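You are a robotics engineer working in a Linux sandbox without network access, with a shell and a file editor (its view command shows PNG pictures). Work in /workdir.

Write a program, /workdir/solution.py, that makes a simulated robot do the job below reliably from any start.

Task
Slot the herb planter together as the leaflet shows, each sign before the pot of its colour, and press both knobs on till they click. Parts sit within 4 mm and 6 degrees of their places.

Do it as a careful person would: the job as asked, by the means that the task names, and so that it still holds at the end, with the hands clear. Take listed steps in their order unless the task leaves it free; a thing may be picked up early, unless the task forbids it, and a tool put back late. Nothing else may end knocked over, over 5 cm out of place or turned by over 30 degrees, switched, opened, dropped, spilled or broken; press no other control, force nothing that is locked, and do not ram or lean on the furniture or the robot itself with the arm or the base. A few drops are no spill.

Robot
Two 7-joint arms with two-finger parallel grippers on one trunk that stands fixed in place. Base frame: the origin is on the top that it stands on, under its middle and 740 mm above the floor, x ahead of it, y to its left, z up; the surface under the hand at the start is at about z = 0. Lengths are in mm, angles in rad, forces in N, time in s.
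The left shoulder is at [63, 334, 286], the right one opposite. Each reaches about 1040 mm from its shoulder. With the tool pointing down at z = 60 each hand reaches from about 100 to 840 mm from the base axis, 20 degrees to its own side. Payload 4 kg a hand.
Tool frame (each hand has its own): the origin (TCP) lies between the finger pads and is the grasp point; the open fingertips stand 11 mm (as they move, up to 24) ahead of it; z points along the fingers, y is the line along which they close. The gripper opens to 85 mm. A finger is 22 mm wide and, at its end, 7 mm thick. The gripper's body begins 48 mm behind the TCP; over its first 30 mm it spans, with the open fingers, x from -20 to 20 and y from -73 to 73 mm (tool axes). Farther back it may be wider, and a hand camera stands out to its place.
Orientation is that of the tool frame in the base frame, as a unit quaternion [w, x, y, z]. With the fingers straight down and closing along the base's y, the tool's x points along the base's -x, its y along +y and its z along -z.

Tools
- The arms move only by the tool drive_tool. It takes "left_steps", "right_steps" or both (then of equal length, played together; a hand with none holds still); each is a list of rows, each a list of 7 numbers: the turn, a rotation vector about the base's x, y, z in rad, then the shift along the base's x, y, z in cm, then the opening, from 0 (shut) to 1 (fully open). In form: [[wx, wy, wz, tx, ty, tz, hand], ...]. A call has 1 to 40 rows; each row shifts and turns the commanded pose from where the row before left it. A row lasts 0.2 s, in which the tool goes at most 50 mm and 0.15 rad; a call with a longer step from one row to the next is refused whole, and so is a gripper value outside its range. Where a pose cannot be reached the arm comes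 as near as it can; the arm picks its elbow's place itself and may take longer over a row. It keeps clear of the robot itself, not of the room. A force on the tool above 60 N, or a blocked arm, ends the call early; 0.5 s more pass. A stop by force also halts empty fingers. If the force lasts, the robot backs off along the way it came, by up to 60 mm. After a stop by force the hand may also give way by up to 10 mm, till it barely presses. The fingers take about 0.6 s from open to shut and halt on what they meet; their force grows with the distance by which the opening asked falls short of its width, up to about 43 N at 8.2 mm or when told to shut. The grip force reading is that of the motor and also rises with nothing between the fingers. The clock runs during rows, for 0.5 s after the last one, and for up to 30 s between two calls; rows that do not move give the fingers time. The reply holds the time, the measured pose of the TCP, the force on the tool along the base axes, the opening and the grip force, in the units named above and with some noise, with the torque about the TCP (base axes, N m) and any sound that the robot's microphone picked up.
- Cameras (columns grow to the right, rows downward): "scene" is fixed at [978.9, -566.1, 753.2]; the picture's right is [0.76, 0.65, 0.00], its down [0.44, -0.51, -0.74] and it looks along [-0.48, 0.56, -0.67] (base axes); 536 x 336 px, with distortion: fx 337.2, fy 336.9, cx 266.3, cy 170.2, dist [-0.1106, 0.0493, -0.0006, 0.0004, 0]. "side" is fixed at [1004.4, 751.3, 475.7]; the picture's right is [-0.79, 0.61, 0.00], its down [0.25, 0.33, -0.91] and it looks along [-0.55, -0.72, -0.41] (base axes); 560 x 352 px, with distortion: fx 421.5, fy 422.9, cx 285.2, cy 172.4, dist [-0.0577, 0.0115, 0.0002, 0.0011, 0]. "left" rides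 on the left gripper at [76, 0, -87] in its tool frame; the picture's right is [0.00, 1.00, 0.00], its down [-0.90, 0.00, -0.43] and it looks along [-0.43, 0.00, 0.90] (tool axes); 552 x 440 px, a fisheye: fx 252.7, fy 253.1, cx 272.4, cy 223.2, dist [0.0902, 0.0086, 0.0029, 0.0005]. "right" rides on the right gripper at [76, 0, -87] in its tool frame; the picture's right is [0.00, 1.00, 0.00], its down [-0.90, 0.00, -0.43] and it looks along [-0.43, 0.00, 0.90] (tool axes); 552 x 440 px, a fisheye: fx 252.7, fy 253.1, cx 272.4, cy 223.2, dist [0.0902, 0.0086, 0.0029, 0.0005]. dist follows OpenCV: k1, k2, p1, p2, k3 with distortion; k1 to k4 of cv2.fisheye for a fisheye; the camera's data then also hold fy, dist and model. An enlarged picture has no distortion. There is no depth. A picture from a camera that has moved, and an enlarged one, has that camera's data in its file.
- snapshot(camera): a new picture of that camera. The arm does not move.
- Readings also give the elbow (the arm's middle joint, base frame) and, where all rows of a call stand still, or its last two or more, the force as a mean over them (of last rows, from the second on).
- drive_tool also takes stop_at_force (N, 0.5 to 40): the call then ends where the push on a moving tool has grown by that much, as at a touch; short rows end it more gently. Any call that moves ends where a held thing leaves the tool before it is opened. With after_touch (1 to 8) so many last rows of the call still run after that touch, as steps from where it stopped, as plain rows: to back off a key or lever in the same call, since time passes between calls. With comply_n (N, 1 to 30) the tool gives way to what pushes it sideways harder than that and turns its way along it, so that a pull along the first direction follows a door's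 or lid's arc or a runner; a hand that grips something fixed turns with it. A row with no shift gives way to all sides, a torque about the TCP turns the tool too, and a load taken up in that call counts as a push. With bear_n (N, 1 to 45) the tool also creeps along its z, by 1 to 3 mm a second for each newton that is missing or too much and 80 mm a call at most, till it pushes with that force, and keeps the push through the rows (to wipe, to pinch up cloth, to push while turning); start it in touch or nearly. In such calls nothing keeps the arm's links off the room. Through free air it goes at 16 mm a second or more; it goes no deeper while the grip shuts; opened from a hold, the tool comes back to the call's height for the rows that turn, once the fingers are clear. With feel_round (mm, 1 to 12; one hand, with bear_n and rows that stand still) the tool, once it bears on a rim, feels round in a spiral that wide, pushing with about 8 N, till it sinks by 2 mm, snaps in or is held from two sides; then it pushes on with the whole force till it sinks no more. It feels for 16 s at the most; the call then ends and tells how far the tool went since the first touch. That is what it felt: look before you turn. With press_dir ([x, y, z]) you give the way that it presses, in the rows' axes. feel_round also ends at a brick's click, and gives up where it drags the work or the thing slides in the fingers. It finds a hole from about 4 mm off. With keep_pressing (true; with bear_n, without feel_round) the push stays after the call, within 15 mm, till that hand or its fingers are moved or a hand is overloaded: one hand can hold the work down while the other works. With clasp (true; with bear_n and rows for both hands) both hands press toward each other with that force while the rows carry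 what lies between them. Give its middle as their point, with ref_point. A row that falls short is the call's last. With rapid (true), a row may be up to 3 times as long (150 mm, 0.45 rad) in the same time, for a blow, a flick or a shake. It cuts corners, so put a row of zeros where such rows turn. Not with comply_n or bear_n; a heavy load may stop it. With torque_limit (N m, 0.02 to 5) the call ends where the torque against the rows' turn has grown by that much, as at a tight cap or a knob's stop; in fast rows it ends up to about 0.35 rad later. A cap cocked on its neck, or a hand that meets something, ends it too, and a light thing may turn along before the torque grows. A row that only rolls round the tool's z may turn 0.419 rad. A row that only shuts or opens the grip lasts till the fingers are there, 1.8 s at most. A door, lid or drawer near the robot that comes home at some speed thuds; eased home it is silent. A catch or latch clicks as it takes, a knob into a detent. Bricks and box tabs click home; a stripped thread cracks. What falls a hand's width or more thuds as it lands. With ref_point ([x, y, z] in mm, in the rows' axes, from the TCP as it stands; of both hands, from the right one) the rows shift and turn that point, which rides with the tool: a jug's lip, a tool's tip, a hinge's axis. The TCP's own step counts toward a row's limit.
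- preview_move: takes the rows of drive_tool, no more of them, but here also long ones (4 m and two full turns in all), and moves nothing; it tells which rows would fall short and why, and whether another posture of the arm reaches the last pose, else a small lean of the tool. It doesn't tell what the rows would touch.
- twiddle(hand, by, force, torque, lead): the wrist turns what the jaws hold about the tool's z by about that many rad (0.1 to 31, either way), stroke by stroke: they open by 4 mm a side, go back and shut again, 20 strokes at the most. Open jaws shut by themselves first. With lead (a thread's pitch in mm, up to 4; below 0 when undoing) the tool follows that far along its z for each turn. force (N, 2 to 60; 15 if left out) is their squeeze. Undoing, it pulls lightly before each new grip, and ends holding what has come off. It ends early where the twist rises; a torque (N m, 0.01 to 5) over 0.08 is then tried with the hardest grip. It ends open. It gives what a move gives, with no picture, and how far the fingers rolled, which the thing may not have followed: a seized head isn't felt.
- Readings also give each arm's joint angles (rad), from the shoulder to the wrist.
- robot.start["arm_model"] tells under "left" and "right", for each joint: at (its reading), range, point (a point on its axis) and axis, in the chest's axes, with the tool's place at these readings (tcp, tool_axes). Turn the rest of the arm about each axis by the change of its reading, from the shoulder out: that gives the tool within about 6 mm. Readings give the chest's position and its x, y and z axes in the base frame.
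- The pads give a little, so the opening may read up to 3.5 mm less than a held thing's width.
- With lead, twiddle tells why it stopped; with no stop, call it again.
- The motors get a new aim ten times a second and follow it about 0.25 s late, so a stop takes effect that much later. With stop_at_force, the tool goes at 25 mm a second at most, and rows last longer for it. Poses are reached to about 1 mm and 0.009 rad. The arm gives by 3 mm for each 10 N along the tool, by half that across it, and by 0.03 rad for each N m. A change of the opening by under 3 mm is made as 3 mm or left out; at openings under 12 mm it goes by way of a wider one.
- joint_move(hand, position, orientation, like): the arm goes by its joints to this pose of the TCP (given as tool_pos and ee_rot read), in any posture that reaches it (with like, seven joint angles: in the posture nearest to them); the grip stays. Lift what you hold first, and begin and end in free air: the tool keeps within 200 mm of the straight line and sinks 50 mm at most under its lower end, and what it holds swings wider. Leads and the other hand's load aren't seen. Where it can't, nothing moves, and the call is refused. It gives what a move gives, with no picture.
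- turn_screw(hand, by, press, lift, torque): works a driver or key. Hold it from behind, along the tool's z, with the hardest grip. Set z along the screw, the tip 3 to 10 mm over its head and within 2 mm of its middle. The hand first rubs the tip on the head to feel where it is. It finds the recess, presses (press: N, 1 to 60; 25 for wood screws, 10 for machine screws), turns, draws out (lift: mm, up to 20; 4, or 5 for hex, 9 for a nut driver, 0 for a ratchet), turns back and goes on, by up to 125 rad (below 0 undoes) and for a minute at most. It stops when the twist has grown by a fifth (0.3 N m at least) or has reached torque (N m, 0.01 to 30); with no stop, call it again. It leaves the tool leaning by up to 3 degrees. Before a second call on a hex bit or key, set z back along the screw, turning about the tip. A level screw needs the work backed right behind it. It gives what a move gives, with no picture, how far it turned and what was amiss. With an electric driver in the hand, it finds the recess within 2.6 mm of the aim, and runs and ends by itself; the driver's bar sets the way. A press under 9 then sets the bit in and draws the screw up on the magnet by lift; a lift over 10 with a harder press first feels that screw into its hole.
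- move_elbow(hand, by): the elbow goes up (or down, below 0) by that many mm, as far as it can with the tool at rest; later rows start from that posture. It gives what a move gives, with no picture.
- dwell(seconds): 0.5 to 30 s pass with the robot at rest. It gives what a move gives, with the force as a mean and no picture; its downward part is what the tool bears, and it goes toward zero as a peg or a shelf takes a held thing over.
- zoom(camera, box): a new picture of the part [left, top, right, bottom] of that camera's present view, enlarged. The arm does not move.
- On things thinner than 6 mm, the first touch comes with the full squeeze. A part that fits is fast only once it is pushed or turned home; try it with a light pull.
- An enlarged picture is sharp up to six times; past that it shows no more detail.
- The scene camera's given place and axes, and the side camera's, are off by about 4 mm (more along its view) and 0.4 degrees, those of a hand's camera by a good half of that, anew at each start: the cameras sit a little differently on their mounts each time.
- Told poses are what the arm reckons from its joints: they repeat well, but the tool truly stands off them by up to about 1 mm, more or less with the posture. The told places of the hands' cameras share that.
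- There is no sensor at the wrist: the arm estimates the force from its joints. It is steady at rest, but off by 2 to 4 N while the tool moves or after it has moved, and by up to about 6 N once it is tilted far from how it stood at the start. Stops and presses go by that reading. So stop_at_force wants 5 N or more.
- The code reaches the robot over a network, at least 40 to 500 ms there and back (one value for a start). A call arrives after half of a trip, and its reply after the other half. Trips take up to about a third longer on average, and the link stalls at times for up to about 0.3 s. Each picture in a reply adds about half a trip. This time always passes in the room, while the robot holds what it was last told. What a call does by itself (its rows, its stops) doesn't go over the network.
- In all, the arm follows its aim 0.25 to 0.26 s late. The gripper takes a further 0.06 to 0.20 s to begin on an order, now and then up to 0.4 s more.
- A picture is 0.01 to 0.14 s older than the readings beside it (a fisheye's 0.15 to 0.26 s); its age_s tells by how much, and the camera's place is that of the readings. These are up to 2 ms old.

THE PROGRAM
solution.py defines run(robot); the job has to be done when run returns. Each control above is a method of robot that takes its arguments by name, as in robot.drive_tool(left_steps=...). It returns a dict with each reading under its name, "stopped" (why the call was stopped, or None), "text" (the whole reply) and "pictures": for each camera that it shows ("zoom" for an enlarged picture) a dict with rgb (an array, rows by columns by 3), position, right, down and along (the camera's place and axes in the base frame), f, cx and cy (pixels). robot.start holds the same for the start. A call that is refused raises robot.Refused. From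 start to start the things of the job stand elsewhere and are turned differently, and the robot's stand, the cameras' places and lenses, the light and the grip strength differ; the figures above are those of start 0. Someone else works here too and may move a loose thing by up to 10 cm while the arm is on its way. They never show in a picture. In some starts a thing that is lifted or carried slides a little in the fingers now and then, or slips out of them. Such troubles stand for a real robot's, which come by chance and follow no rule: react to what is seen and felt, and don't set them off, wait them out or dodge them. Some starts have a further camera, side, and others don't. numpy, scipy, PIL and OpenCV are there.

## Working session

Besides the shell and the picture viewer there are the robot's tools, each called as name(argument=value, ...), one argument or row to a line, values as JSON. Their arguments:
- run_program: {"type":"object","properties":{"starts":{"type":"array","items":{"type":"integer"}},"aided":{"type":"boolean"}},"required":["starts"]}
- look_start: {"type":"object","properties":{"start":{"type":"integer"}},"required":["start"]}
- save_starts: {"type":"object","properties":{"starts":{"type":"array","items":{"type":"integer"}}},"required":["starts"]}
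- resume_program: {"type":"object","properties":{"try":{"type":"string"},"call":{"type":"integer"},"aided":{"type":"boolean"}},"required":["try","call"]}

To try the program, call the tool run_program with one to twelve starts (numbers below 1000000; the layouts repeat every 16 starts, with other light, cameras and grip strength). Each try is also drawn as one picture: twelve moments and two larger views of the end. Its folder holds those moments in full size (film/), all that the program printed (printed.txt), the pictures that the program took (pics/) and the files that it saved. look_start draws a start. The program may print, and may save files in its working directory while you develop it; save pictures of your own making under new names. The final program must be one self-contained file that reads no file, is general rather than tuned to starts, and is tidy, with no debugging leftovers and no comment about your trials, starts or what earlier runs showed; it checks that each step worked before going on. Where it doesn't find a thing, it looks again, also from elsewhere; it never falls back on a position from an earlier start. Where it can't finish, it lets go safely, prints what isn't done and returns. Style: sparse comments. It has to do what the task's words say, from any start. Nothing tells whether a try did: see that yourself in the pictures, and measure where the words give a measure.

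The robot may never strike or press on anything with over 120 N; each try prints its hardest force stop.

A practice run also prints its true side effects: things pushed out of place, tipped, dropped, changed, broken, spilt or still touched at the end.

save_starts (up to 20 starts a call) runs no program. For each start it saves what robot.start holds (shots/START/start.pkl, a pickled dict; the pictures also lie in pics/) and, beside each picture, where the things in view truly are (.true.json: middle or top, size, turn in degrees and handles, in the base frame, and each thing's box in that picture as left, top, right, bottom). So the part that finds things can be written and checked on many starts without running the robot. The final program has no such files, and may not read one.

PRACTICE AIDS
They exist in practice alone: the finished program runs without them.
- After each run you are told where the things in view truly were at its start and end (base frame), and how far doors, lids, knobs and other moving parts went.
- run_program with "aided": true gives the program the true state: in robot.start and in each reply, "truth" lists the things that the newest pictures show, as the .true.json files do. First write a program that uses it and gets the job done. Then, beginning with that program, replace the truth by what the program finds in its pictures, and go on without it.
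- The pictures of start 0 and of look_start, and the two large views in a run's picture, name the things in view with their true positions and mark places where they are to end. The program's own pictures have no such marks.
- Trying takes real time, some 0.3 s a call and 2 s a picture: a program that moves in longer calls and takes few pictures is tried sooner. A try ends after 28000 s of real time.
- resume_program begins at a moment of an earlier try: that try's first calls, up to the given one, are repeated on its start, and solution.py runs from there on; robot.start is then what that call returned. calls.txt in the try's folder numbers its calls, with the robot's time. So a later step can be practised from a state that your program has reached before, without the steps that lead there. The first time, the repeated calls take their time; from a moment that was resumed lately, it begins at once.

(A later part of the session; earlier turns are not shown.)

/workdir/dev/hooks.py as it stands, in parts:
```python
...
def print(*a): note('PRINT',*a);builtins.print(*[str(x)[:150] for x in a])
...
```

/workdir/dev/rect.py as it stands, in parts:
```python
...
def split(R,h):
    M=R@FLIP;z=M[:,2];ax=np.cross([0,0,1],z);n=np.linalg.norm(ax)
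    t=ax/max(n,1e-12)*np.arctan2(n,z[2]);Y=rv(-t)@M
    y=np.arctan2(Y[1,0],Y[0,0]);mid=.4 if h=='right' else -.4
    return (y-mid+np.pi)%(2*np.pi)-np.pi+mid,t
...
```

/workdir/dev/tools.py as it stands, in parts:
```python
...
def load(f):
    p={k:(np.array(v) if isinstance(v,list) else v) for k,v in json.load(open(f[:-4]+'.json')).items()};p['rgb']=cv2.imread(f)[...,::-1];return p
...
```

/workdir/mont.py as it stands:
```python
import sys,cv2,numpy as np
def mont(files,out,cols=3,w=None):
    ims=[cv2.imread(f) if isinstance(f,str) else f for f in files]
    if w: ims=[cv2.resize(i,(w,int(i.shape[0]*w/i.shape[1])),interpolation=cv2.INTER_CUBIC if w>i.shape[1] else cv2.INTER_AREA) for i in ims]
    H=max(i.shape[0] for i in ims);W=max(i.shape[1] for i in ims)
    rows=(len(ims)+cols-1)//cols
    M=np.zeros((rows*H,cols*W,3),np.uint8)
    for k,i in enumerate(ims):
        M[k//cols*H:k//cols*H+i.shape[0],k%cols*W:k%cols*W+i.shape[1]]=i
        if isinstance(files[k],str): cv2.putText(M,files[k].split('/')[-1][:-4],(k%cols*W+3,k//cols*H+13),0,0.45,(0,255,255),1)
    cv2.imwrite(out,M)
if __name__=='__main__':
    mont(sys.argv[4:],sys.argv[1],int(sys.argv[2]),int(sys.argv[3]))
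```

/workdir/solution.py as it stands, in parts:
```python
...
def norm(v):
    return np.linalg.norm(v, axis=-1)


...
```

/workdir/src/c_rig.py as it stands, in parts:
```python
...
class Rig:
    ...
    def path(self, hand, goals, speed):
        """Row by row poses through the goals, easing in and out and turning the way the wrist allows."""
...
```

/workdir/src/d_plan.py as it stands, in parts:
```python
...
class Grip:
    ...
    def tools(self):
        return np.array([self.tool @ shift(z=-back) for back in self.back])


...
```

```bash
cd /workdir && ls runs/022_start1007 runs/022_start1007/film | head -30; cmp solution.py old/solution_v5_final.py && echo same; grep -c -i "snap\|click" runs/022_*/calls.txt; python3 - <<'E'
import numpy as np
E={
1000:"505,-4,9,99;523,-113,82,99;465,-11,42,99;488,104,82,99;546,2,42,99;506,-5,63,99;506,-5,143,99;511,-72,49;548,-67,63,99;500,-6,49;537,1,63,99;489,61,49;526,67,63,99;523,-113,156;488,104,156",
1001:"574,-7,9,72;539,-112,82,72;535,5,42,71;609,97,82,72;613,-21,42,72;574,-7,63,72;574,-7,143,71;548,-70,49;583,-82,63,72;569,-5,49;604,-17,63,72;590,60,49;625,47,63,72;609,97,156;539,-112,156",
1002:"513,37,9,92;516,-73,82,92;472,36,42,92;510,147,82,92;554,38,42,92;513,37,63,92;513,37,143,91;509,-31,49;546,-30,63,92;507,37,49;544,38,63,92;505,105,49;542,106,63,92;510,147,156;516,-73,156",
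1003:"511,37,9,89;510,-73,82,89;471,38,42,89;513,147,82,89;553,36,42,89;511,38,63,89;512,37,143,89;503,-30,49;541,-31,63,89;505,37,49;542,37,63,89;505,105,49;543,105,63,89;513,147,156;510,-73,156",
1004:"412,30,9,93;418,-80,82,93;372,27,42,93;407,139,82,93;453,32,42,93;412,29,63,93;412,30,143,93;410,-39,49;446,-37,63,93;406,29,49;443,31,63,93;403,97,49;440,99,63,93;407,139,156;418,-80,156",
1005:"565,30,9,93;571,-80,82,93;524,28,42,93;559,140,82,93;606,32,42,93;566,30,63,93;565,30,143,93;563,-38,49;600,-36,63,93;559,29,49;597,32,63,93;556,98,49;593,100,63,93;559,140,156;571,-80,156",
1006:"495,16,9,119;548,-80,82,119;459,-3,42,119;442,113,82,119;531,37,42,119;495,17,63,119;495,17,143,119;523,-46,49;555,-28,63,119;490,13,49;522,32,63,119;457,73,49;489,91,63,119;442,113,156;548,-80,156",
1007:"492,5,9,96;503,-105,82,96;451,1,42,96;481,114,82,96;533,9,42,96;492,5,63,96;492,5,143,96;493,-63,49;530,-60,63,96;486,5,49;522,8,63,96;480,72,49;516,76,63,96;503,-105,156;481,115,156",
1008:"435,-26,9,90;435,-136,82,90;394,-26,42,90;436,84,82,90;476,-26,42,90;436,-26,63,90;435,-26,143,90;430,-93,49;467,-94,63,90;430,-26,49;467,-25,63,90;430,42,49;467,42,63,90;435,-136,156;436,84,156",
1009:"495,29,9,67;452,-72,82,67;458,45,42,67;540,130,82,67;533,13,42,67;496,29,63,67;496,29,143,66;464,-31,49;498,-46,63,67;491,31,49;525,17,63,66;517,93,49;552,79,63,67;540,130,156;452,-72,156"}
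P=[(-110,0,82),(110,0,82)];R=[(0,41,42),(0,-41,42)];K=[(-110,0,155.5),(110,0,155.5)]
S=[P,R,P,R,[(0,0,63)],[(0,0,142.5)],[(-68,6,49)],[(-68,-31,63)],[(0,6,49)],[(0,-31,63)],[(68,6,49)],[(68,-31,63)],K,K]
for k,s in E.items():
    f,*ps=[list(map(float,p.split(','))) for p in s.split(';')];a=np.radians(f[3]);M=np.array([[np.cos(a),np.sin(a),0],[-np.sin(a),np.cos(a),0],[0,0,1]])
    print(k,'worst mm %.1f'%max(np.linalg.norm(M@(np.array(p[:3])-(f[0],f[1],0))-np.array(q),axis=1).min() for p,q in zip(ps,S)),'worst deg',max(abs(p[3]-f[3]) for p in ps if len(p)>3))
E
```

```text
runs/022_start1007:
calls.txt
film
film.png
pics
printed.txt
solution.py

runs/022_start1007/film:
00_0s.png
01_43s.png
02_72s.png
03_112s.png
04_159s.png
05_197s.png
06_287s.png
07_355s.png
08_495s.png
09_681s.png
10_756s.png
11_870s.png
same
runs/022_start1000/calls.txt:0
runs/022_start1001/calls.txt:0
runs/022_start1002/calls.txt:0
runs/022_start1003/calls.txt:0
runs/022_start1004/calls.txt:0
runs/022_start1005/calls.txt:0
runs/022_start1006/calls.txt:0
runs/022_start1007/calls.txt:0
runs/022_start1008/calls.txt:0
runs/022_start1009/calls.txt:0
1000 worst mm 1.9 worst deg 0.0
1001 worst mm 1.3 worst deg 1.0
1002 worst mm 1.0 worst deg 1.0
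1003 worst mm 1.2 worst deg 0.0
1004 worst mm 1.3 worst deg 0.0
1005 worst mm 1.1 worst deg 0.0
1006 worst mm 1.1 worst deg 0.0
1007 worst mm 1.1 worst deg 0.0
1008 worst mm 1.4 worst deg 0.0
1009 worst mm 2.1 worst deg 1.0
```

View /workdir/runs/022_start1007/film.png

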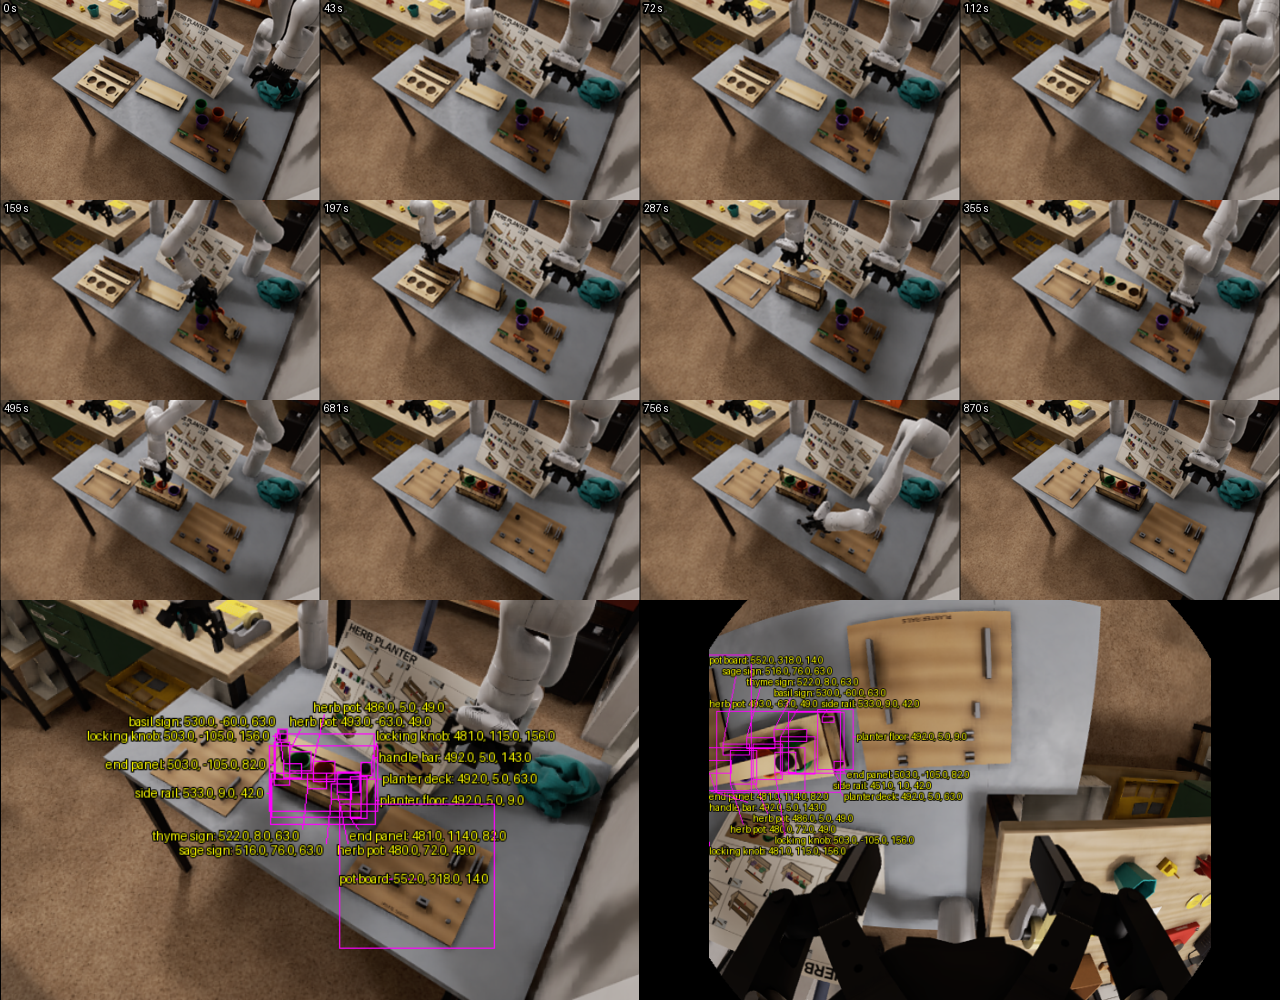

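run_program(
  starts=[1010,1011,1012,1013,1014,1015,1016,1017,1018,1019],
)

```text
start 1010: the program ran to its end; ended at 725 s after 737 calls; force stops 0; side effects: none; picture: runs/023_start1010/film.png
truly, at the start (base frame, mm): planter floor middle [501.0, 40.0, 9.0], turned 80.0 degrees; end panel middle [480.0, 388.0, 81.0], turned 91.0 degrees; side rail middle [500.0, -266.0, 24.0], turned 91.0 degrees; end panel middle [479.0, 436.0, 81.0], turned 91.0 degrees; side rail middle [462.0, -266.0, 24.0], turned 91.0 degrees; planter deck middle [635.0, -263.0, 23.0], turned 91.0 degrees; handle bar middle [543.0, -265.0, 25.0], turned 91.0 degrees; herb pot middle [460.0, 228.0, 37.0], turned 91.0 degrees; basil sign middle [626.0, 228.0, 33.0], turned 91.0 degrees; herb pot middle [457.0, 316.0, 37.0], turned 91.0 degrees; thyme sign middle [610.0, 299.0, 33.0], turned 91.0 degrees; herb pot middle [535.0, 274.0, 37.0], turned 91.0 degrees; sage sign middle [622.0, 372.0, 33.0], turned 91.0 degrees; locking knob middle [573.0, 395.0, 15.0], turned 176.0 degrees; locking knob middle [650.0, 456.0, 15.0], turned 0.0 degrees; planter leaflet middle [236.0, 33.0, 133.0], turned 77.0 degrees
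truly, at the end (base frame, mm): planter floor middle [501.0, 40.0, 9.0], turned 80.0 degrees; end panel middle [481.0, -69.0, 82.0], turned 79.0 degrees; side rail middle [461.0, 47.0, 42.0], turned 80.0 degrees; end panel middle [521.0, 148.0, 82.0], turned 79.0 degrees; side rail middle [541.0, 32.0, 42.0], turned 80.0 degrees; planter deck middle [501.0, 40.0, 63.0], turned 80.0 degrees; handle bar middle [501.0, 40.0, 143.0], turned 79.0 degrees; herb pot middle [482.0, -26.0, 49.0], turned 50.0 degrees; basil sign middle [519.0, -33.0, 63.0], turned 80.0 degrees; herb pot middle [495.0, 41.0, 49.0], turned 50.0 degrees; thyme sign middle [531.0, 34.0, 63.0], turned 80.0 degrees; herb pot middle [507.0, 108.0, 49.0], turned 35.0 degrees; sage sign middle [544.0, 101.0, 63.0], turned 79.0 degrees; locking knob middle [481.0, -69.0, 156.0], turned 121.0 degrees; locking knob middle [521.0, 148.0, 156.0], turned -13.0 degrees; pot board middle [547.0, 328.0, 14.0], turned 92.0 degrees
The planter is assembled and both knobs have clicked.

start 1011: the program ran to its end; ended at 708 s after 765 calls; force stops 0; side effects: none; picture: runs/023_start1011/film.png
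truly, at the start (base frame, mm): planter floor middle [525.0, 26.0, 9.0], turned 103.0 degrees; end panel middle [434.0, 377.0, 81.0], turned 90.0 degrees; side rail middle [423.0, -292.0, 24.0], turned 94.0 degrees; end panel middle [434.0, 425.0, 81.0], turned 90.0 degrees; side rail middle [385.0, -294.0, 24.0], turned 94.0 degrees; planter deck middle [558.0, -283.0, 23.0], turned 94.0 degrees; handle bar middle [466.0, -289.0, 25.0], turned 94.0 degrees; herb pot middle [410.0, 217.0, 37.0], turned 90.0 degrees; basil sign middle [576.0, 213.0, 33.0], turned 90.0 degrees; herb pot middle [410.0, 305.0, 37.0], turned 90.0 degrees; thyme sign middle [562.0, 285.0, 33.0], turned 90.0 degrees; herb pot middle [486.0, 261.0, 37.0], turned 90.0 degrees; sage sign middle [576.0, 357.0, 33.0], turned 90.0 degrees; locking knob middle [641.0, 450.0, 9.0], turned -6.0 degrees; locking knob middle [379.0, 460.0, 12.0], turned -90.0 degrees; pot board middle [500.0, 315.0, 14.0], turned 90.0 degrees
truly, at the end (base frame, mm): planter floor middle [525.0, 26.0, 9.0], turned 103.0 degrees; end panel middle [550.0, -81.0, 82.0], turned 103.0 degrees; side rail middle [485.0, 16.0, 42.0], turned 103.0 degrees; end panel middle [500.0, 133.0, 82.0], turned 103.0 degrees; side rail middle [565.0, 35.0, 42.0], turned 103.0 degrees; planter deck middle [525.0, 26.0, 63.0], turned 103.0 degrees; handle bar middle [525.0, 26.0, 143.0], turned 103.0 degrees; herb pot middle [535.0, -42.0, 49.0], turned 74.0 degrees; basil sign middle [571.0, -33.0, 63.0], turned 103.0 degrees; herb pot middle [519.0, 25.0, 49.0], turned 44.0 degrees; thyme sign middle [555.0, 33.0, 63.0], turned 103.0 degrees; herb pot middle [504.0, 91.0, 49.0], turned 58.0 degrees; sage sign middle [540.0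, 99.0, 63.0], turned 103.0 degrees; locking knob middle [550.0, -82.0, 156.0], turned -12.0 degrees; locking knob middle [500.0, 133.0, 156.0], turned 163.0 degrees; pot board middle [500.0, 315.0, 14.0], turned 90.0 degrees
The planter is assembled and both knobs have clicked.

start 1012: the program ran to its end; ended at 1166 s after 1174 calls; force stops 0; side effects: none; picture: runs/023_start1012/film.png
truly, at the start (base frame, mm): planter floor middle [515.0, 5.0, 9.0], turned 114.0 degrees; end panel middle [491.0, 376.0, 81.0], turned 89.0 degrees; side rail middle [504.0, -314.0, 24.0], turned 98.0 degrees; end panel middle [491.0, 424.0, 81.0], turned 89.0 degrees; side rail middle [466.0, -319.0, 24.0], turned 98.0 degrees; planter deck middle [638.0, -295.0, 23.0], turned 98.0 degrees; handle bar middle [547.0, -308.0, 25.0], turned 98.0 degrees; herb pot middle [465.0, 216.0, 37.0], turned 89.0 degrees; basil sign middle [631.0, 210.0, 33.0], turned 89.0 degrees; herb pot middle [466.0, 304.0, 37.0], turned 89.0 degrees; thyme sign middle [618.0, 282.0, 33.0], turned 89.0 degrees; herb pot middle [541.0, 259.0, 37.0], turned 89.0 degrees; sage sign middle [633.0, 354.0, 33.0], turned 89.0 degrees; locking knob middle [682.0, 411.0, 15.0], turned 164.0 degrees; locking knob middle [585.0, 421.0, 15.0], turned 89.0 degrees; rail board middle [579.0, -303.0, 10.0], turned 98.0 degrees
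truly, at the end (base frame, mm): planter floor middle [515.0, 5.0, 9.0], turned 114.0 degrees; end panel middle [560.0, -96.0, 82.0], turned 114.0 degrees; side rail middle [478.0, -12.0, 42.0], turned -66.0 degrees; end panel middle [470.0, 105.0, 82.0], turned 114.0 degrees; side rail middle [553.0, 22.0, 42.0], turned -66.0 degrees; planter deck middle [516.0, 5.0, 63.0], turned 114.0 degrees; handle bar middle [515.0, 5.0, 143.0], turned -66.0 degrees; herb pot middle [538.0, -60.0, 49.0], turned 54.0 degrees; basil sign middle [572.0, -45.0, 63.0], turned 114.0 degrees; herb pot middle [510.0, 2.0, 49.0], turned 54.0 degrees; thyme sign middle [544.0, 18.0, 63.0], turned 114.0 degrees; herb pot middle [482.0, 64.0, 49.0], turned -20.0 degrees; sage sign middle [516.0, 79.0, 63.0], turned 114.0 degrees; locking knob middle [470.0, 105.0, 156.0], turned 140.0 degrees; locking knob middle [560.0, -96.0, 156.0], turned 62.0 degrees; pot board middle [556.0, 313.0, 14.0], turned 89.0 degrees
purple pot: stopped in row 10 (left hand): the held thing left the tool; the commanded pose is now the measured one
purple pot: the purple pot lay where the fingers could not take it
purple pot: the purple pot lay where the fingers could not take it
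purple pot: the purple pot lay where the fingers could not take it
purple pot: the purple pot lay where the fingers could not take it
purple pot: the purple pot lay where the fingers could not take it
bar: stopped in row 6 (right hand): the held thing left the tool; the commanded pose is now the measured one
The planter is assembled and both knobs have clicked.

start 1013: the program ran to its end; ended at 873 s after 805 calls; force stops 0; side effects: none; picture: runs/023_start1013/film.png
truly, at the start (base frame, mm): planter floor middle [484.0, 20.0, 9.0], turned 91.0 degrees; end panel middle [434.0, 377.0, 81.0], turned 90.0 degrees; side rail middle [439.0, -272.0, 24.0], turned 93.0 degrees; end panel middle [434.0, 425.0, 81.0], turned 90.0 degrees; side rail middle [401.0, -274.0, 24.0], turned 93.0 degrees; planter deck middle [574.0, -265.0, 23.0], turned 93.0 degrees; handle bar middle [482.0, -270.0, 25.0], turned 93.0 degrees; herb pot middle [410.0, 217.0, 37.0], turned 90.0 degrees; basil sign middle [576.0, 213.0, 33.0], turned 90.0 degrees; herb pot middle [410.0, 305.0, 37.0], turned 90.0 degrees; thyme sign middle [562.0, 285.0, 33.0], turned 90.0 degrees; herb pot middle [486.0, 261.0, 37.0], turned 90.0 degrees; sage sign middle [576.0, 357.0, 33.0], turned 90.0 degrees; locking knob middle [425.0, 460.0, 12.0], turned 39.0 degrees; locking knob middle [641.0, 344.0, 11.0], turned -19.0 degrees; planter leaflet middle [207.0, 29.0, 133.0], turned 76.0 degrees
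truly, at the end (base frame, mm): planter floor middle [483.0, 20.0, 9.0], turned 91.0 degrees; end panel middle [486.0, -90.0, 82.0], turned 91.0 degrees; side rail middle [443.0, 19.0, 42.0], turned 91.0 degrees; end panel middle [481.0, 130.0, 82.0], turned 91.0 degrees; side rail middle [525.0, 20.0, 42.0], turned 91.0 degrees; planter deck middle [484.0, 20.0, 63.0], turned 91.0 degrees; handle bar middle [484.0, 19.0, 143.0], turned 91.0 degrees; herb pot middle [479.0, -48.0, 49.0], turned 61.0 degrees; basil sign middle [516.0, -48.0, 63.0], turned 91.0 degrees; herb pot middle [478.0, 19.0, 49.0], turned 58.0 degrees; thyme sign middle [514.0, 21.0, 63.0], turned 91.0 degrees; herb pot middle [476.0, 88.0, 49.0], turned 46.0 degrees; sage sign middle [513.0, 89.0, 63.0], turned 92.0 degrees; locking knob middle [481.0, 130.0, 156.0], turned -45.0 degrees; locking knob middle [486.0, -90.0, 156.0], turned -51.0 degrees; pot board middle [500.0, 315.0, 14.0], turned 90.0 degrees
bar: stopped in row 7 (right hand): the held thing left the tool; the commanded pose is now the measured one
The planter is assembled and both knobs have clicked.

start 1014: the program ran to its end; ended at 1118 s after 819 calls; force stops 0; side effects: none; picture: runs/023_start1014/film.png
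truly, at the start (base frame, mm): planter floor middle [593.0, 12.0, 9.0], turned 93.0 degrees; end panel middle [489.0, 390.0, 81.0], turned 82.0 degrees; side rail middle [488.0, -285.0, 24.0], turned 91.0 degrees; end panel middle [496.0, 437.0, 81.0], turned 82.0 degrees; side rail middle [450.0, -285.0, 24.0], turned 91.0 degrees; planter deck middle [623.0, -282.0, 23.0], turned 91.0 degrees; handle bar middle [531.0, -284.0, 25.0], turned 91.0 degrees; herb pot middle [442.0, 235.0, 37.0], turned 82.0 degrees; basil sign middle [606.0, 207.0, 33.0], turned 82.0 degrees; herb pot middle [455.0, 322.0, 37.0], turned 82.0 degrees; thyme sign middle [602.0, 280.0, 33.0], turned 82.0 degrees; herb pot middle [524.0, 267.0, 37.0], turned 82.0 degrees; sage sign middle [627.0, 349.0, 33.0], turned 82.0 degrees; locking knob middle [683.0, 299.0, 12.0], turned 126.0 degrees; locking knob middle [572.0, 430.0, 15.0], turned 178.0 degrees; planter leaflet middle [228.0, -3.0, 133.0], turned 96.0 degrees
truly, at the end (base frame, mm): planter floor middle [593.0, 12.0, 9.0], turned 93.0 degrees; end panel middle [599.0, -98.0, 82.0], turned 93.0 degrees; side rail middle [552.0, 10.0, 42.0], turned 93.0 degrees; end panel middle [587.0, 122.0, 82.0], turned 93.0 degrees; side rail middle [634.0, 14.0, 42.0], turned 93.0 degrees; planter deck middle [593.0, 12.0, 63.0], turned 93.0 degrees; handle bar middle [593.0, 12.0, 143.0], turned 93.0 degrees; herb pot middle [591.0, -56.0, 49.0], turned 33.0 degrees; basil sign middle [628.0, -54.0, 63.0], turned 93.0 degrees; herb pot middle [588.0, 12.0, 49.0], turned 64.0 degrees; thyme sign middle [624.0, 14.0, 63.0], turned 93.0 degrees; herb pot middle [583.0, 79.0, 49.0], turned 32.0 degrees; sage sign middle [621.0, 82.0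, 63.0], turned 93.0 degrees; locking knob middle [599.0, -98.0, 156.0], turned 76.0 degrees; locking knob middle [587.0, 122.0, 156.0], turned -175.0 degrees; pot board middle [545.0, 318.0, 14.0], turned 82.0 degrees
knob: stopped in row 19 (left hand): the held thing left the tool; the commanded pose is now the measured one
The planter is assembled and both knobs have clicked.

start 1015: the program ran to its end; ended at 909 s after 1051 calls; force stops 0; side effects: none; picture: runs/023_start1015/film.png
truly, at the start (base frame, mm): planter floor middle [567.0, 9.0, 9.0], turned 103.0 degrees; end panel middle [487.0, 369.0, 81.0], turned 91.0 degrees; side rail middle [475.0, -303.0, 24.0], turned 98.0 degrees; end panel middle [486.0, 417.0, 81.0], turned 91.0 degrees; side rail middle [438.0, -308.0, 24.0], turned 98.0 degrees; planter deck middle [609.0, -285.0, 23.0], turned 98.0 degrees; handle bar middle [518.0, -298.0, 25.0], turned 98.0 degrees; herb pot middle [466.0, 209.0, 37.0], turned 91.0 degrees; basil sign middle [633.0, 208.0, 33.0], turned 91.0 degrees; herb pot middle [465.0, 297.0, 37.0], turned 91.0 degrees; thyme sign middle [617.0, 280.0, 33.0], turned 91.0 degrees; herb pot middle [542.0, 254.0, 37.0], turned 91.0 degrees; sage sign middle [630.0, 352.0, 33.0], turned 91.0 degrees; locking knob middle [657.0, 437.0, 15.0], turned 12.0 degrees; locking knob middle [510.0, 461.0, 9.0], turned 176.0 degrees; planter leaflet middle [198.0, 24.0, 133.0], turned 91.0 degrees
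truly, at the end (base frame, mm): planter floor middle [567.0, 9.0, 9.0], turned 103.0 degrees; end panel middle [592.0, -98.0, 82.0], turned 103.0 degrees; side rail middle [527.0, 0.0, 42.0], turned -77.0 degrees; end panel middle [542.0, 116.0, 82.0], turned 103.0 degrees; side rail middle [607.0, 19.0, 42.0], turned -77.0 degrees; planter deck middle [567.0, 9.0, 63.0], turned 103.0 degrees; handle bar middle [567.0, 9.0, 143.0], turned -77.0 degrees; herb pot middle [576.0, -59.0, 49.0], turned 78.0 degrees; basil sign middle [613.0, -50.0, 63.0], turned 103.0 degrees; herb pot middle [561.0, 7.0, 49.0], turned 42.0 degrees; thyme sign middle [597.0, 16.0, 63.0], turned 103.0 degrees; herb pot middle [546.0, 74.0, 49.0], turned 58.0 degrees; sage sign middle [582.0, 82.0, 63.0], turned 103.0 degrees; locking knob middle [592.0, -98.0, 156.0], turned -49.0 degrees; locking knob middle [542.0, 117.0, 156.0], turned 109.0 degrees; pot board middle [553.0, 310.0, 14.0], turned 91.0 degrees
knob: stopped in row 17 (left hand): the held thing left the tool; the commanded pose is now the measured one
knob: the knob cannot be made out in the hand
knob: the knob cannot be made out in the hand
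knob: the knob cannot be made out in the hand
knob: the knob cannot be made out in the hand
knob: the knob has moved
knob: the knob has moved
The planter is assembled and both knobs have clicked.

start 1016: the program ran to its end; ended at 809 s after 758 calls; force stops 0; side effects: none; picture: runs/023_start1016/film.png
truly, at the start (base frame, mm): planter floor middle [505.0, -4.0, 9.0], turned 99.0 degrees; end panel middle [434.0, 377.0, 81.0], turned 90.0 degrees; side rail middle [436.0, -302.0, 24.0], turned 94.0 degrees; end panel middle [434.0, 425.0, 81.0], turned 90.0 degrees; side rail middle [398.0, -304.0, 24.0], turned 94.0 degrees; planter deck middle [571.0, -294.0, 23.0], turned 94.0 degrees; handle bar middle [479.0, -299.0, 25.0], turned 94.0 degrees; herb pot middle [410.0, 217.0, 37.0], turned 90.0 degrees; basil sign middle [576.0, 213.0, 33.0], turned 90.0 degrees; herb pot middle [410.0, 305.0, 37.0], turned 90.0 degrees; thyme sign middle [562.0, 285.0, 33.0], turned 90.0 degrees; herb pot middle [486.0, 261.0, 37.0], turned 90.0 degrees; sage sign middle [576.0, 357.0, 33.0], turned 90.0 degrees; locking knob middle [627.0, 379.0, 15.0], turned 40.0 degrees; locking knob middle [641.0, 211.0, 11.0], turned 53.0 degrees; planter leaflet middle [216.0, 18.0, 133.0], turned 89.0 degrees
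truly, at the end (base frame, mm): planter floor middle [505.0, -4.0, 9.0], turned 99.0 degrees; end panel middle [523.0, -113.0, 82.0], turned 99.0 degrees; side rail middle [465.0, -11.0, 42.0], turned 100.0 degrees; end panel middle [487.0, 104.0, 82.0], turned 99.0 degrees; side rail middle [546.0, 3.0, 42.0], turned 99.0 degrees; planter deck middle [506.0, -4.0, 63.0], turned 100.0 degrees; handle bar middle [506.0, -4.0, 143.0], turned 99.0 degrees; herb pot middle [511.0, -73.0, 49.0], turned 54.0 degrees; basil sign middle [548.0, -67.0, 63.0], turned 100.0 degrees; herb pot middle [500.0, -6.0, 49.0], turned 40.0 degrees; thyme sign middle [536.0, 0.0, 63.0], turned 100.0 degrees; herb pot middle [488.0, 62.0, 49.0], turned 54.0 degrees; sage sign middle [525.0, 67.0, 63.0], turned 100.0 degrees; locking knob middle [523.0, -113.0, 156.0], turned 1.0 degrees; locking knob middle [487.0, 104.0, 156.0], turned 47.0 degrees; pot board middle [500.0, 315.0, 14.0], turned 90.0 degrees
The planter is assembled and both knobs have clicked.

start 1017: the program ran to its end; ended at 732 s after 728 calls; force stops 0; side effects: none; picture: runs/023_start1017/film.png
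truly, at the start (base frame, mm): planter floor middle [574.0, -7.0, 9.0], turned 72.0 degrees; end panel middle [494.0, 365.0, 81.0], turned 90.0 degrees; side rail middle [481.0, -304.0, 24.0], turned 84.0 degrees; end panel middle [494.0, 413.0, 81.0], turned 90.0 degrees; side rail middle [443.0, -300.0, 24.0], turned 84.0 degrees; planter deck middle [616.0, -318.0, 23.0], turned 84.0 degrees; handle bar middle [524.0, -309.0, 25.0], turned 84.0 degrees; herb pot middle [472.0, 205.0, 37.0], turned 90.0 degrees; basil sign middle [638.0, 202.0, 33.0], turned 90.0 degrees; herb pot middle [471.0, 293.0, 37.0], turned 90.0 degrees; thyme sign middle [623.0, 274.0, 33.0], turned 90.0 degrees; herb pot middle [547.0, 249.0, 37.0], turned 90.0 degrees; sage sign middle [637.0, 346.0, 33.0], turned 90.0 degrees; locking knob middle [601.0, 399.0, 15.0], turned -9.0 degrees; locking knob middle [563.0, 459.0, 9.0], turned -99.0 degrees; pot board middle [561.0, 303.0, 14.0], turned 90.0 degrees
truly, at the end (base frame, mm): planter floor middle [574.0, -7.0, 9.0], turned 72.0 degrees; end panel middle [539.0, -112.0, 82.0], turned 72.0 degrees; side rail middle [535.0, 5.0, 42.0], turned 72.0 degrees; end panel middle [609.0, 97.0, 82.0], turned 72.0 degrees; side rail middle [613.0, -20.0, 42.0], turned 72.0 degrees; planter deck middle [574.0, -7.0, 63.0], turned 72.0 degrees; handle bar middle [574.0, -8.0, 143.0], turned 72.0 degrees; herb pot middle [547.0, -70.0, 49.0], turned 41.0 degrees; basil sign middle [582.0, -82.0, 63.0], turned 71.0 degrees; herb pot middle [569.0, -6.0, 49.0], turned 42.0 degrees; thyme sign middle [603.0, -17.0, 63.0], turned 72.0 degrees; herb pot middle [590.0, 59.0, 49.0], turned 27.0 degrees; sage sign middle [625.0, 48.0, 63.0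], turned 72.0 degrees; locking knob middle [539.0, -112.0, 156.0], turned -58.0 degrees; locking knob middle [609.0, 97.0, 156.0], turned 152.0 degrees; rail board middle [558.0, -312.0, 10.0], turned 84.0 degrees
The planter is assembled and both knobs have clicked.

start 1018: the program ran to its end; ended at 1050 s after 913 calls; force stops 0; side effects: none; picture: runs/023_start1018/film.png
truly, at the start (base frame, mm): planter floor middle [513.0, 37.0, 9.0], turned 92.0 degrees; end panel middle [434.0, 377.0, 81.0], turned 90.0 degrees; side rail middle [449.0, -262.0, 24.0], turned 88.0 degrees; end panel middle [434.0, 425.0, 81.0], turned 90.0 degrees; side rail middle [411.0, -261.0, 24.0], turned 88.0 degrees; planter deck middle [584.0, -266.0, 23.0], turned 88.0 degrees; handle bar middle [492.0, -263.0, 25.0], turned 88.0 degrees; herb pot middle [410.0, 217.0, 37.0], turned 90.0 degrees; basil sign middle [576.0, 213.0, 33.0], turned 90.0 degrees; herb pot middle [410.0, 305.0, 37.0], turned 90.0 degrees; thyme sign middle [562.0, 285.0, 33.0], turned 90.0 degrees; herb pot middle [486.0, 261.0, 37.0], turned 90.0 degrees; sage sign middle [576.0, 357.0, 33.0], turned 90.0 degrees; locking knob middle [437.0, 461.0, 11.0], turned -8.0 degrees; locking knob middle [608.0, 433.0, 15.0], turned 31.0 degrees; pot board middle [500.0, 315.0, 14.0], turned 90.0 degrees
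truly, at the end (base frame, mm): planter floor middle [512.0, 37.0, 9.0], turned 92.0 degrees; end panel middle [517.0, -73.0, 82.0], turned 92.0 degrees; side rail middle [472.0, 35.0, 42.0], turned 92.0 degrees; end panel middle [508.0, 147.0, 82.0], turned 92.0 degrees; side rail middle [554.0, 38.0, 42.0], turned 92.0 degrees; planter deck middle [513.0, 37.0, 63.0], turned 92.0 degrees; handle bar middle [513.0, 37.0, 143.0], turned 92.0 degrees; herb pot middle [510.0, -31.0, 49.0], turned 48.0 degrees; basil sign middle [546.0, -30.0, 63.0], turned 92.0 degrees; herb pot middle [507.0, 37.0, 49.0], turned 62.0 degrees; thyme sign middle [543.0, 38.0, 63.0], turned 92.0 degrees; herb pot middle [504.0, 104.0, 49.0], turned 48.0 degrees; sage sign middle [541.0, 105.0, 63.0], turned 92.0 degrees; locking knob middle [374.0, 78.0, 9.0], turned -93.0 degrees; locking knob middle [517.0, -73.0, 156.0], turned -43.0 degrees; planter leaflet middle [172.0, 64.0, 133.0], turned 90.0 degrees
knob: stopped in row 5 (left hand): the held thing left the tool; the commanded pose is now the measured one
knob: stopped in row 5 (right hand): the arm was blocked (forearm on something outside); the commanded pose is now the measured one
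knob: the right hand did not get where it was sent
knob: the right hand did not get where it was sent
knob: the right hand did not get where it was sent
knob: the right hand did not get where it was sent
knob: the right hand did not get where it was sent
knob: the right hand did not get where it was sent
knob: the right hand did not get where it was sent
knob: the right hand did not get where it was sent
knob: the right hand did not get where it was sent
knob: the right hand did not get where it was sent
knob: the right hand did not get where it was sent
knob: the right hand did not get where it was sent
Stopping: the knob could not be put in
the right hand did not get where it was sent
Not done: knob

start 1019: the program ran to its end; ended at 761 s after 717 calls; force stops 0; side effects: none; picture: runs/023_start1019/film.png
truly, at the start (base frame, mm): planter floor middle [511.0, 37.0, 9.0], turned 89.0 degrees; end panel middle [434.0, 377.0, 81.0], turned 90.0 degrees; side rail middle [442.0, -297.0, 24.0], turned 86.0 degrees; end panel middle [434.0, 425.0, 81.0], turned 90.0 degrees; side rail middle [405.0, -294.0, 24.0], turned 86.0 degrees; planter deck middle [577.0, -305.0, 23.0], turned 86.0 degrees; handle bar middle [485.0, -299.0, 25.0], turned 86.0 degrees; herb pot middle [410.0, 217.0, 37.0], turned 90.0 degrees; basil sign middle [576.0, 213.0, 33.0], turned 90.0 degrees; herb pot middle [410.0, 305.0, 37.0], turned 90.0 degrees; thyme sign middle [562.0, 285.0, 33.0], turned 90.0 degrees; herb pot middle [486.0, 261.0, 37.0], turned 90.0 degrees; sage sign middle [576.0, 357.0, 33.0], turned 90.0 degrees; locking knob middle [591.0, 456.0, 12.0], turned 84.0 degrees; locking knob middle [652.0, 437.0, 9.0], turned -147.0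 degrees; pot board middle [500.0, 315.0, 14.0], turned 90.0 degrees
truly, at the end (base frame, mm): planter floor middle [511.0, 37.0, 9.0], turned 89.0 degrees; end panel middle [509.0, -73.0, 82.0], turned 89.0 degrees; side rail middle [470.0, 38.0, 42.0], turned 89.0 degrees; end panel middle [512.0, 147.0, 82.0], turned 89.0 degrees; side rail middle [552.0, 36.0, 42.0], turned 89.0 degrees; planter deck middle [510.0, 37.0, 63.0], turned 89.0 degrees; handle bar middle [511.0, 37.0, 143.0], turned 89.0 degrees; herb pot middle [504.0, -31.0, 49.0], turned 59.0 degrees; basil sign middle [540.0, -32.0, 63.0], turned 89.0 degrees; herb pot middle [504.0, 37.0, 49.0], turned 44.0 degrees; thyme sign middle [541.0, 36.0, 63.0], turned 89.0 degrees; herb pot middle [505.0, 105.0, 49.0], turned 45.0 degrees; sage sign middle [542.0, 104.0, 63.0], turned 89.0 degrees; locking knob middle [512.0, 147.0, 156.0], turned -32.0 degrees; locking knob middle [509.0, -73.0, 156.0], turned 178.0 degrees; pot board middle [499.0, 315.0, 14.0], turned 90.0 degrees
The planter is assembled and both knobs have clicked.
```

```bash
cd /workdir; wc -l runs/023_start1018/calls.txt; grep -v "zoom" runs/023_start1018/calls.txt | tail -130 | cut -c1-200 | head -75; ls runs/023_start1018/film
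```

```text
913 runs/023_start1018/calls.txt
564 671.2 s preview_move
565 677.8 s drive_tool
572 684.7 s drive_tool
579 690.7 s drive_tool
580 691.9 s drive_tool
581 693.0 s drive_tool
582 694.6 s drive_tool
583 695.8 s drive_tool
584 697.0 s drive_tool
585 699.7 s drive_tool
586 701.7 s drive_tool
587 703.7 s drive_tool
596 711.0 s drive_tool
597 713.7 s drive_tool
598 715.9 s drive_tool
599 717.4 s drive_tool
607 724.3 s preview_move
608 727.3 s drive_tool
612 731.1 s drive_tool
613 733.2 s drive_tool
614 734.6 s drive_tool
615 736.7 s drive_tool
619 742.5 s preview_move
620 746.5 s drive_tool
621 750.8 s drive_tool
627 757.0 s drive_tool
633 762.2 s drive_tool
634 763.4 s drive_tool
635 765.7 s drive_tool
636 767.5 s drive_tool
637 769.4 s drive_tool
646 777.8 s drive_tool
647 779.5 s drive_tool
648 780.7 s drive_tool
649 781.8 s drive_tool
650 783.0 s drive_tool
651 784.1 s drive_tool
652 787.2 s drive_tool
653 790.8 s drive_tool
654 792.7 s drive_tool
662 799.5 s preview_move
663 801.4 s drive_tool
664 803.7 s drive_tool
665 805.6 s drive_tool
669 810.7 s drive_tool
670 812.9 s drive_tool
671 814.4 s drive_tool
672 816.7 s drive_tool
676 818.6 s preview_move
677 822.3 s drive_tool
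678 824.2 s drive_tool
679 826.5 s dwell
680 828.6 s drive_tool
681 831.0 s drive_tool
682 832.8 s drive_tool
739 867.4 s preview_move
740 870.0 s drive_tool
741 872.5 s drive_tool
742 874.8 s drive_tool
743 876.8 s drive_tool
744 879.9 s drive_tool
749 884.8 s drive_tool
750 888.9 s drive_tool
751 891.2 s dwell
752 895.2 s drive_tool
753 898.3 s drive_tool
754 901.4 s drive_tool
755 903.4 s drive_tool
756 905.9 s drive_tool
757 907.7 s drive_tool
758 910.8 s move_elbow
811 941.2 s preview_move
812 943.9 s drive_tool
813 946.3 s drive_tool
814 948.2 s drive_tool
00_0s.png
01_44s.png
02_77s.png
03_128s.png
04_183s.png
05_255s.png
06_351s.png
07_480s.png
08_626s.png
09_773s.png
10_903s.png
11_1050s.png
```

View /workdir/runs/023_start1018/film.png

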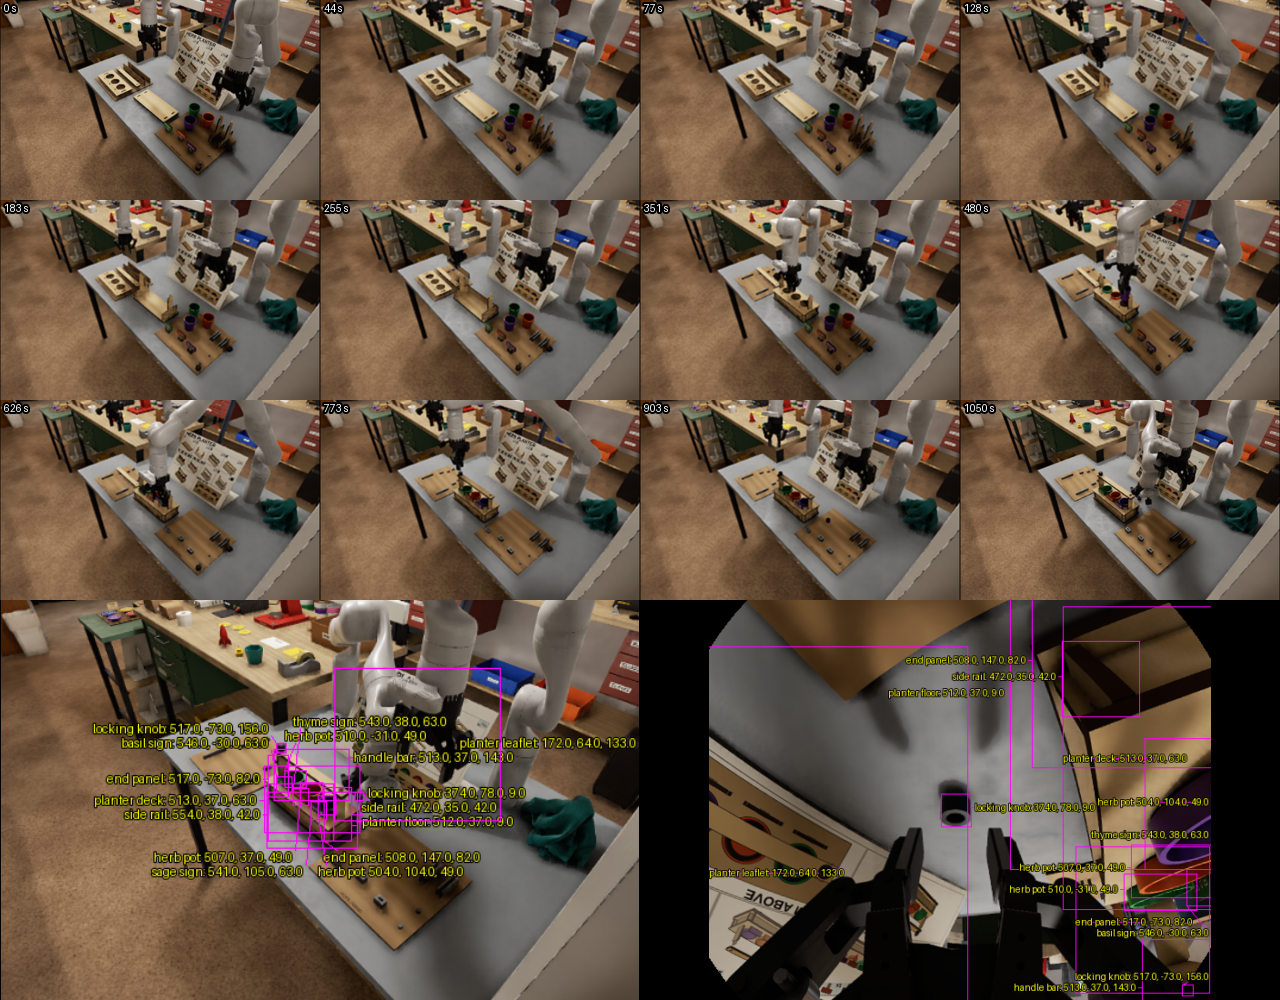

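```bash
cd /workdir && grep -v "zoom" runs/023_start1018/calls.txt | awk '$1>=811' | head -34 | awk '{printf "%s:%s:%s  ",$1,$2,$4}'; echo; python3 - <<'E'
exec(open('dev/tools.py').read())
fs=sorted(glob.glob('runs/023_start1018/pics/*_zoom.png'),key=lambda f:int(os.path.basename(f).split('_')[0]))
calls=[int(l.split()[0]) for l in open('runs/023_start1018/calls.txt') if 'zoom' in l]
print(len(fs),len(calls))
for n,f in zip(calls,fs):
    if 744<n<750 or n>811:
        p=json.load(open(f[:-4]+'.json'));print(n,os.path.basename(f),np.round(p['position']),np.round(p['along'],2))
E
cat > solution.py <<'E'
import numpy as np
def run(robot):
    s = robot.start
    print(s.get("text", "")[:1500])
    for c in ("scene", "side", "left"):
        try: robot.snapshot(camera=c)
        except robot.Refused: pass
    for d in ((0,0,1),(0,-1,0),(1,0,0),(0,-1,1)):
        print(d, robot.preview_move(right_steps=[[0,0,0,3*d[0],3*d[1],3*d[2],0.45]]*8)["text"][:400])
E
```

```text
811:941.2:preview_move  812:943.9:drive_tool  813:946.3:drive_tool  814:948.2:drive_tool  815:951.4:drive_tool  820:955.9:drive_tool  821:958.1:drive_tool  822:959.7:drive_tool  823:961.9:drive_tool  828:964.9:preview_move  829:967.0:drive_tool  830:970.0:drive_tool  831:973.1:drive_tool  832:975.3:drive_tool  833:977.0:drive_tool  834:978.8:drive_tool  835:980.5:preview_move  836:980.8:preview_move  837:981.1:preview_move  838:981.4:preview_move  839:981.6:preview_move  840:981.9:preview_move  841:982.1:preview_move  842:982.4:preview_move  843:983.4:drive_tool  844:985.7:dwell  845:986.6:drive_tool  846:987.6:drive_tool  847:989.8:dwell  848:990.8:drive_tool  849:991.8:drive_tool  850:994.0:dwell  851:995.0:drive_tool  852:995.9:drive_tool  
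578 578
745 800_zoom.png [566. 330. 407.] [-0.43 -0.   -0.9 ]
746 801_zoom.png [323. 251. 108.] [ 0.82 -0.13 -0.56]
747 802_zoom.png [977. 636. 717.] [-0.47 -0.57 -0.67]
748 803_zoom.png [1173. -958.  614.] [-0.53  0.75 -0.4 ]
816 873_zoom.png [566. 330. 407.] [-0.43 -0.   -0.9 ]
817 874_zoom.png [336. 291. 108.] [ 0.74 -0.37 -0.56]
818 875_zoom.png [977. 636. 717.] [-0.47 -0.57 -0.67]
819 876_zoom.png [1173. -958.  614.] [-0.53  0.75 -0.4 ]
824 881_zoom.png [566. 330. 407.] [-0.43 -0.   -0.9 ]
825 882_zoom.png [356. 281. 105.] [ 0.74 -0.36 -0.56]
826 883_zoom.png [977. 636. 717.] [-0.47 -0.57 -0.67]
827 884_zoom.png [1173. -958.  614.] [-0.53  0.75 -0.4 ]
878 936_zoom.png [566. 330. 407.] [-0.43 -0.   -0.9 ]
879 937_zoom.png [444. 197. 106.] [-0.4  -0.69 -0.6 ]
880 938_zoom.png [977. 636. 717.] [-0.47 -0.57 -0.67]
881 939_zoom.png [1173. -958.  614.] [-0.53  0.75 -0.4 ]
882 940_zoom.png [566. 330. 407.] [-0.43 -0.   -0.9 ]
883 941_zoom.png [444. 197. 106.] [-0.4  -0.69 -0.6 ]
884 942_zoom.png [977. 636. 717.] [-0.47 -0.57 -0.67]
885 943_zoom.png [1173. -958.  614.] [-0.53  0.75 -0.4 ]
886 944_zoom.png [566. 330. 407.] [-0.43 -0.   -0.9 ]
887 945_zoom.png [444. 197. 106.] [-0.4  -0.69 -0.6 ]
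888 946_zoom.png [977. 636. 717.] [-0.47 -0.57 -0.67]
889 947_zoom.png [1173. -958.  614.] [-0.53  0.75 -0.4 ]
890 948_zoom.png [566. 330. 407.] [-0.43 -0.   -0.9 ]
891 949_zoom.png [444. 197. 106.] [-0.4  -0.69 -0.6 ]
892 950_zoom.png [977. 636. 717.] [-0.47 -0.57 -0.67]
893 951_zoom.png [1173. -958.  614.] [-0.53  0.75 -0.4 ]
894 952_zoom.png [566. 330. 407.] [-0.43 -0.   -0.9 ]
895 953_zoom.png [444. 197. 106.] [-0.4  -0.69 -0.6 ]
896 954_zoom.png [977. 636. 717.] [-0.47 -0.57 -0.67]
897 955_zoom.png [1173. -958.  614.] [-0.53  0.75 -0.4 ]
898 956_zoom.png [566. 330. 407.] [-0.43 -0.   -0.9 ]
899 957_zoom.png [444. 197. 106.] [-0.4  -0.69 -0.6 ]
900 958_zoom.png [977. 636. 717.] [-0.47 -0.57 -0.67]
901 959_zoom.png [1173. -958.  614.] [-0.53  0.75 -0.4 ]
902 960_zoom.png [566. 330. 407.] [-0.43 -0.   -0.9 ]
903 961_zoom.png [444. 197. 106.] [-0.4  -0.69 -0.6 ]
904 962_zoom.png [977. 636. 717.] [-0.47 -0.57 -0.67]
905 963_zoom.png [1173. -958.  614.] [-0.53  0.75 -0.4 ]
906 964_zoom.png [566. 330. 407.] [-0.43 -0.   -0.9 ]
907 965_zoom.png [444. 197. 106.] [-0.4  -0.69 -0.6 ]
908 966_zoom.png [977. 636. 717.] [-0.47 -0.57 -0.67]
909 967_zoom.png [1173. -958.  614.] [-0.53  0.75 -0.4 ]
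910 968_zoom.png [566. 330. 407.] [-0.43 -0.   -0.9 ]
911 969_zoom.png [444. 197. 106.] [-0.4  -0.69 -0.6 ]
912 970_zoom.png [977. 636. 717.] [-0.47 -0.57 -0.67]
913 971_zoom.png [1173. -958.  614.] [-0.53  0.75 -0.4 ]
```

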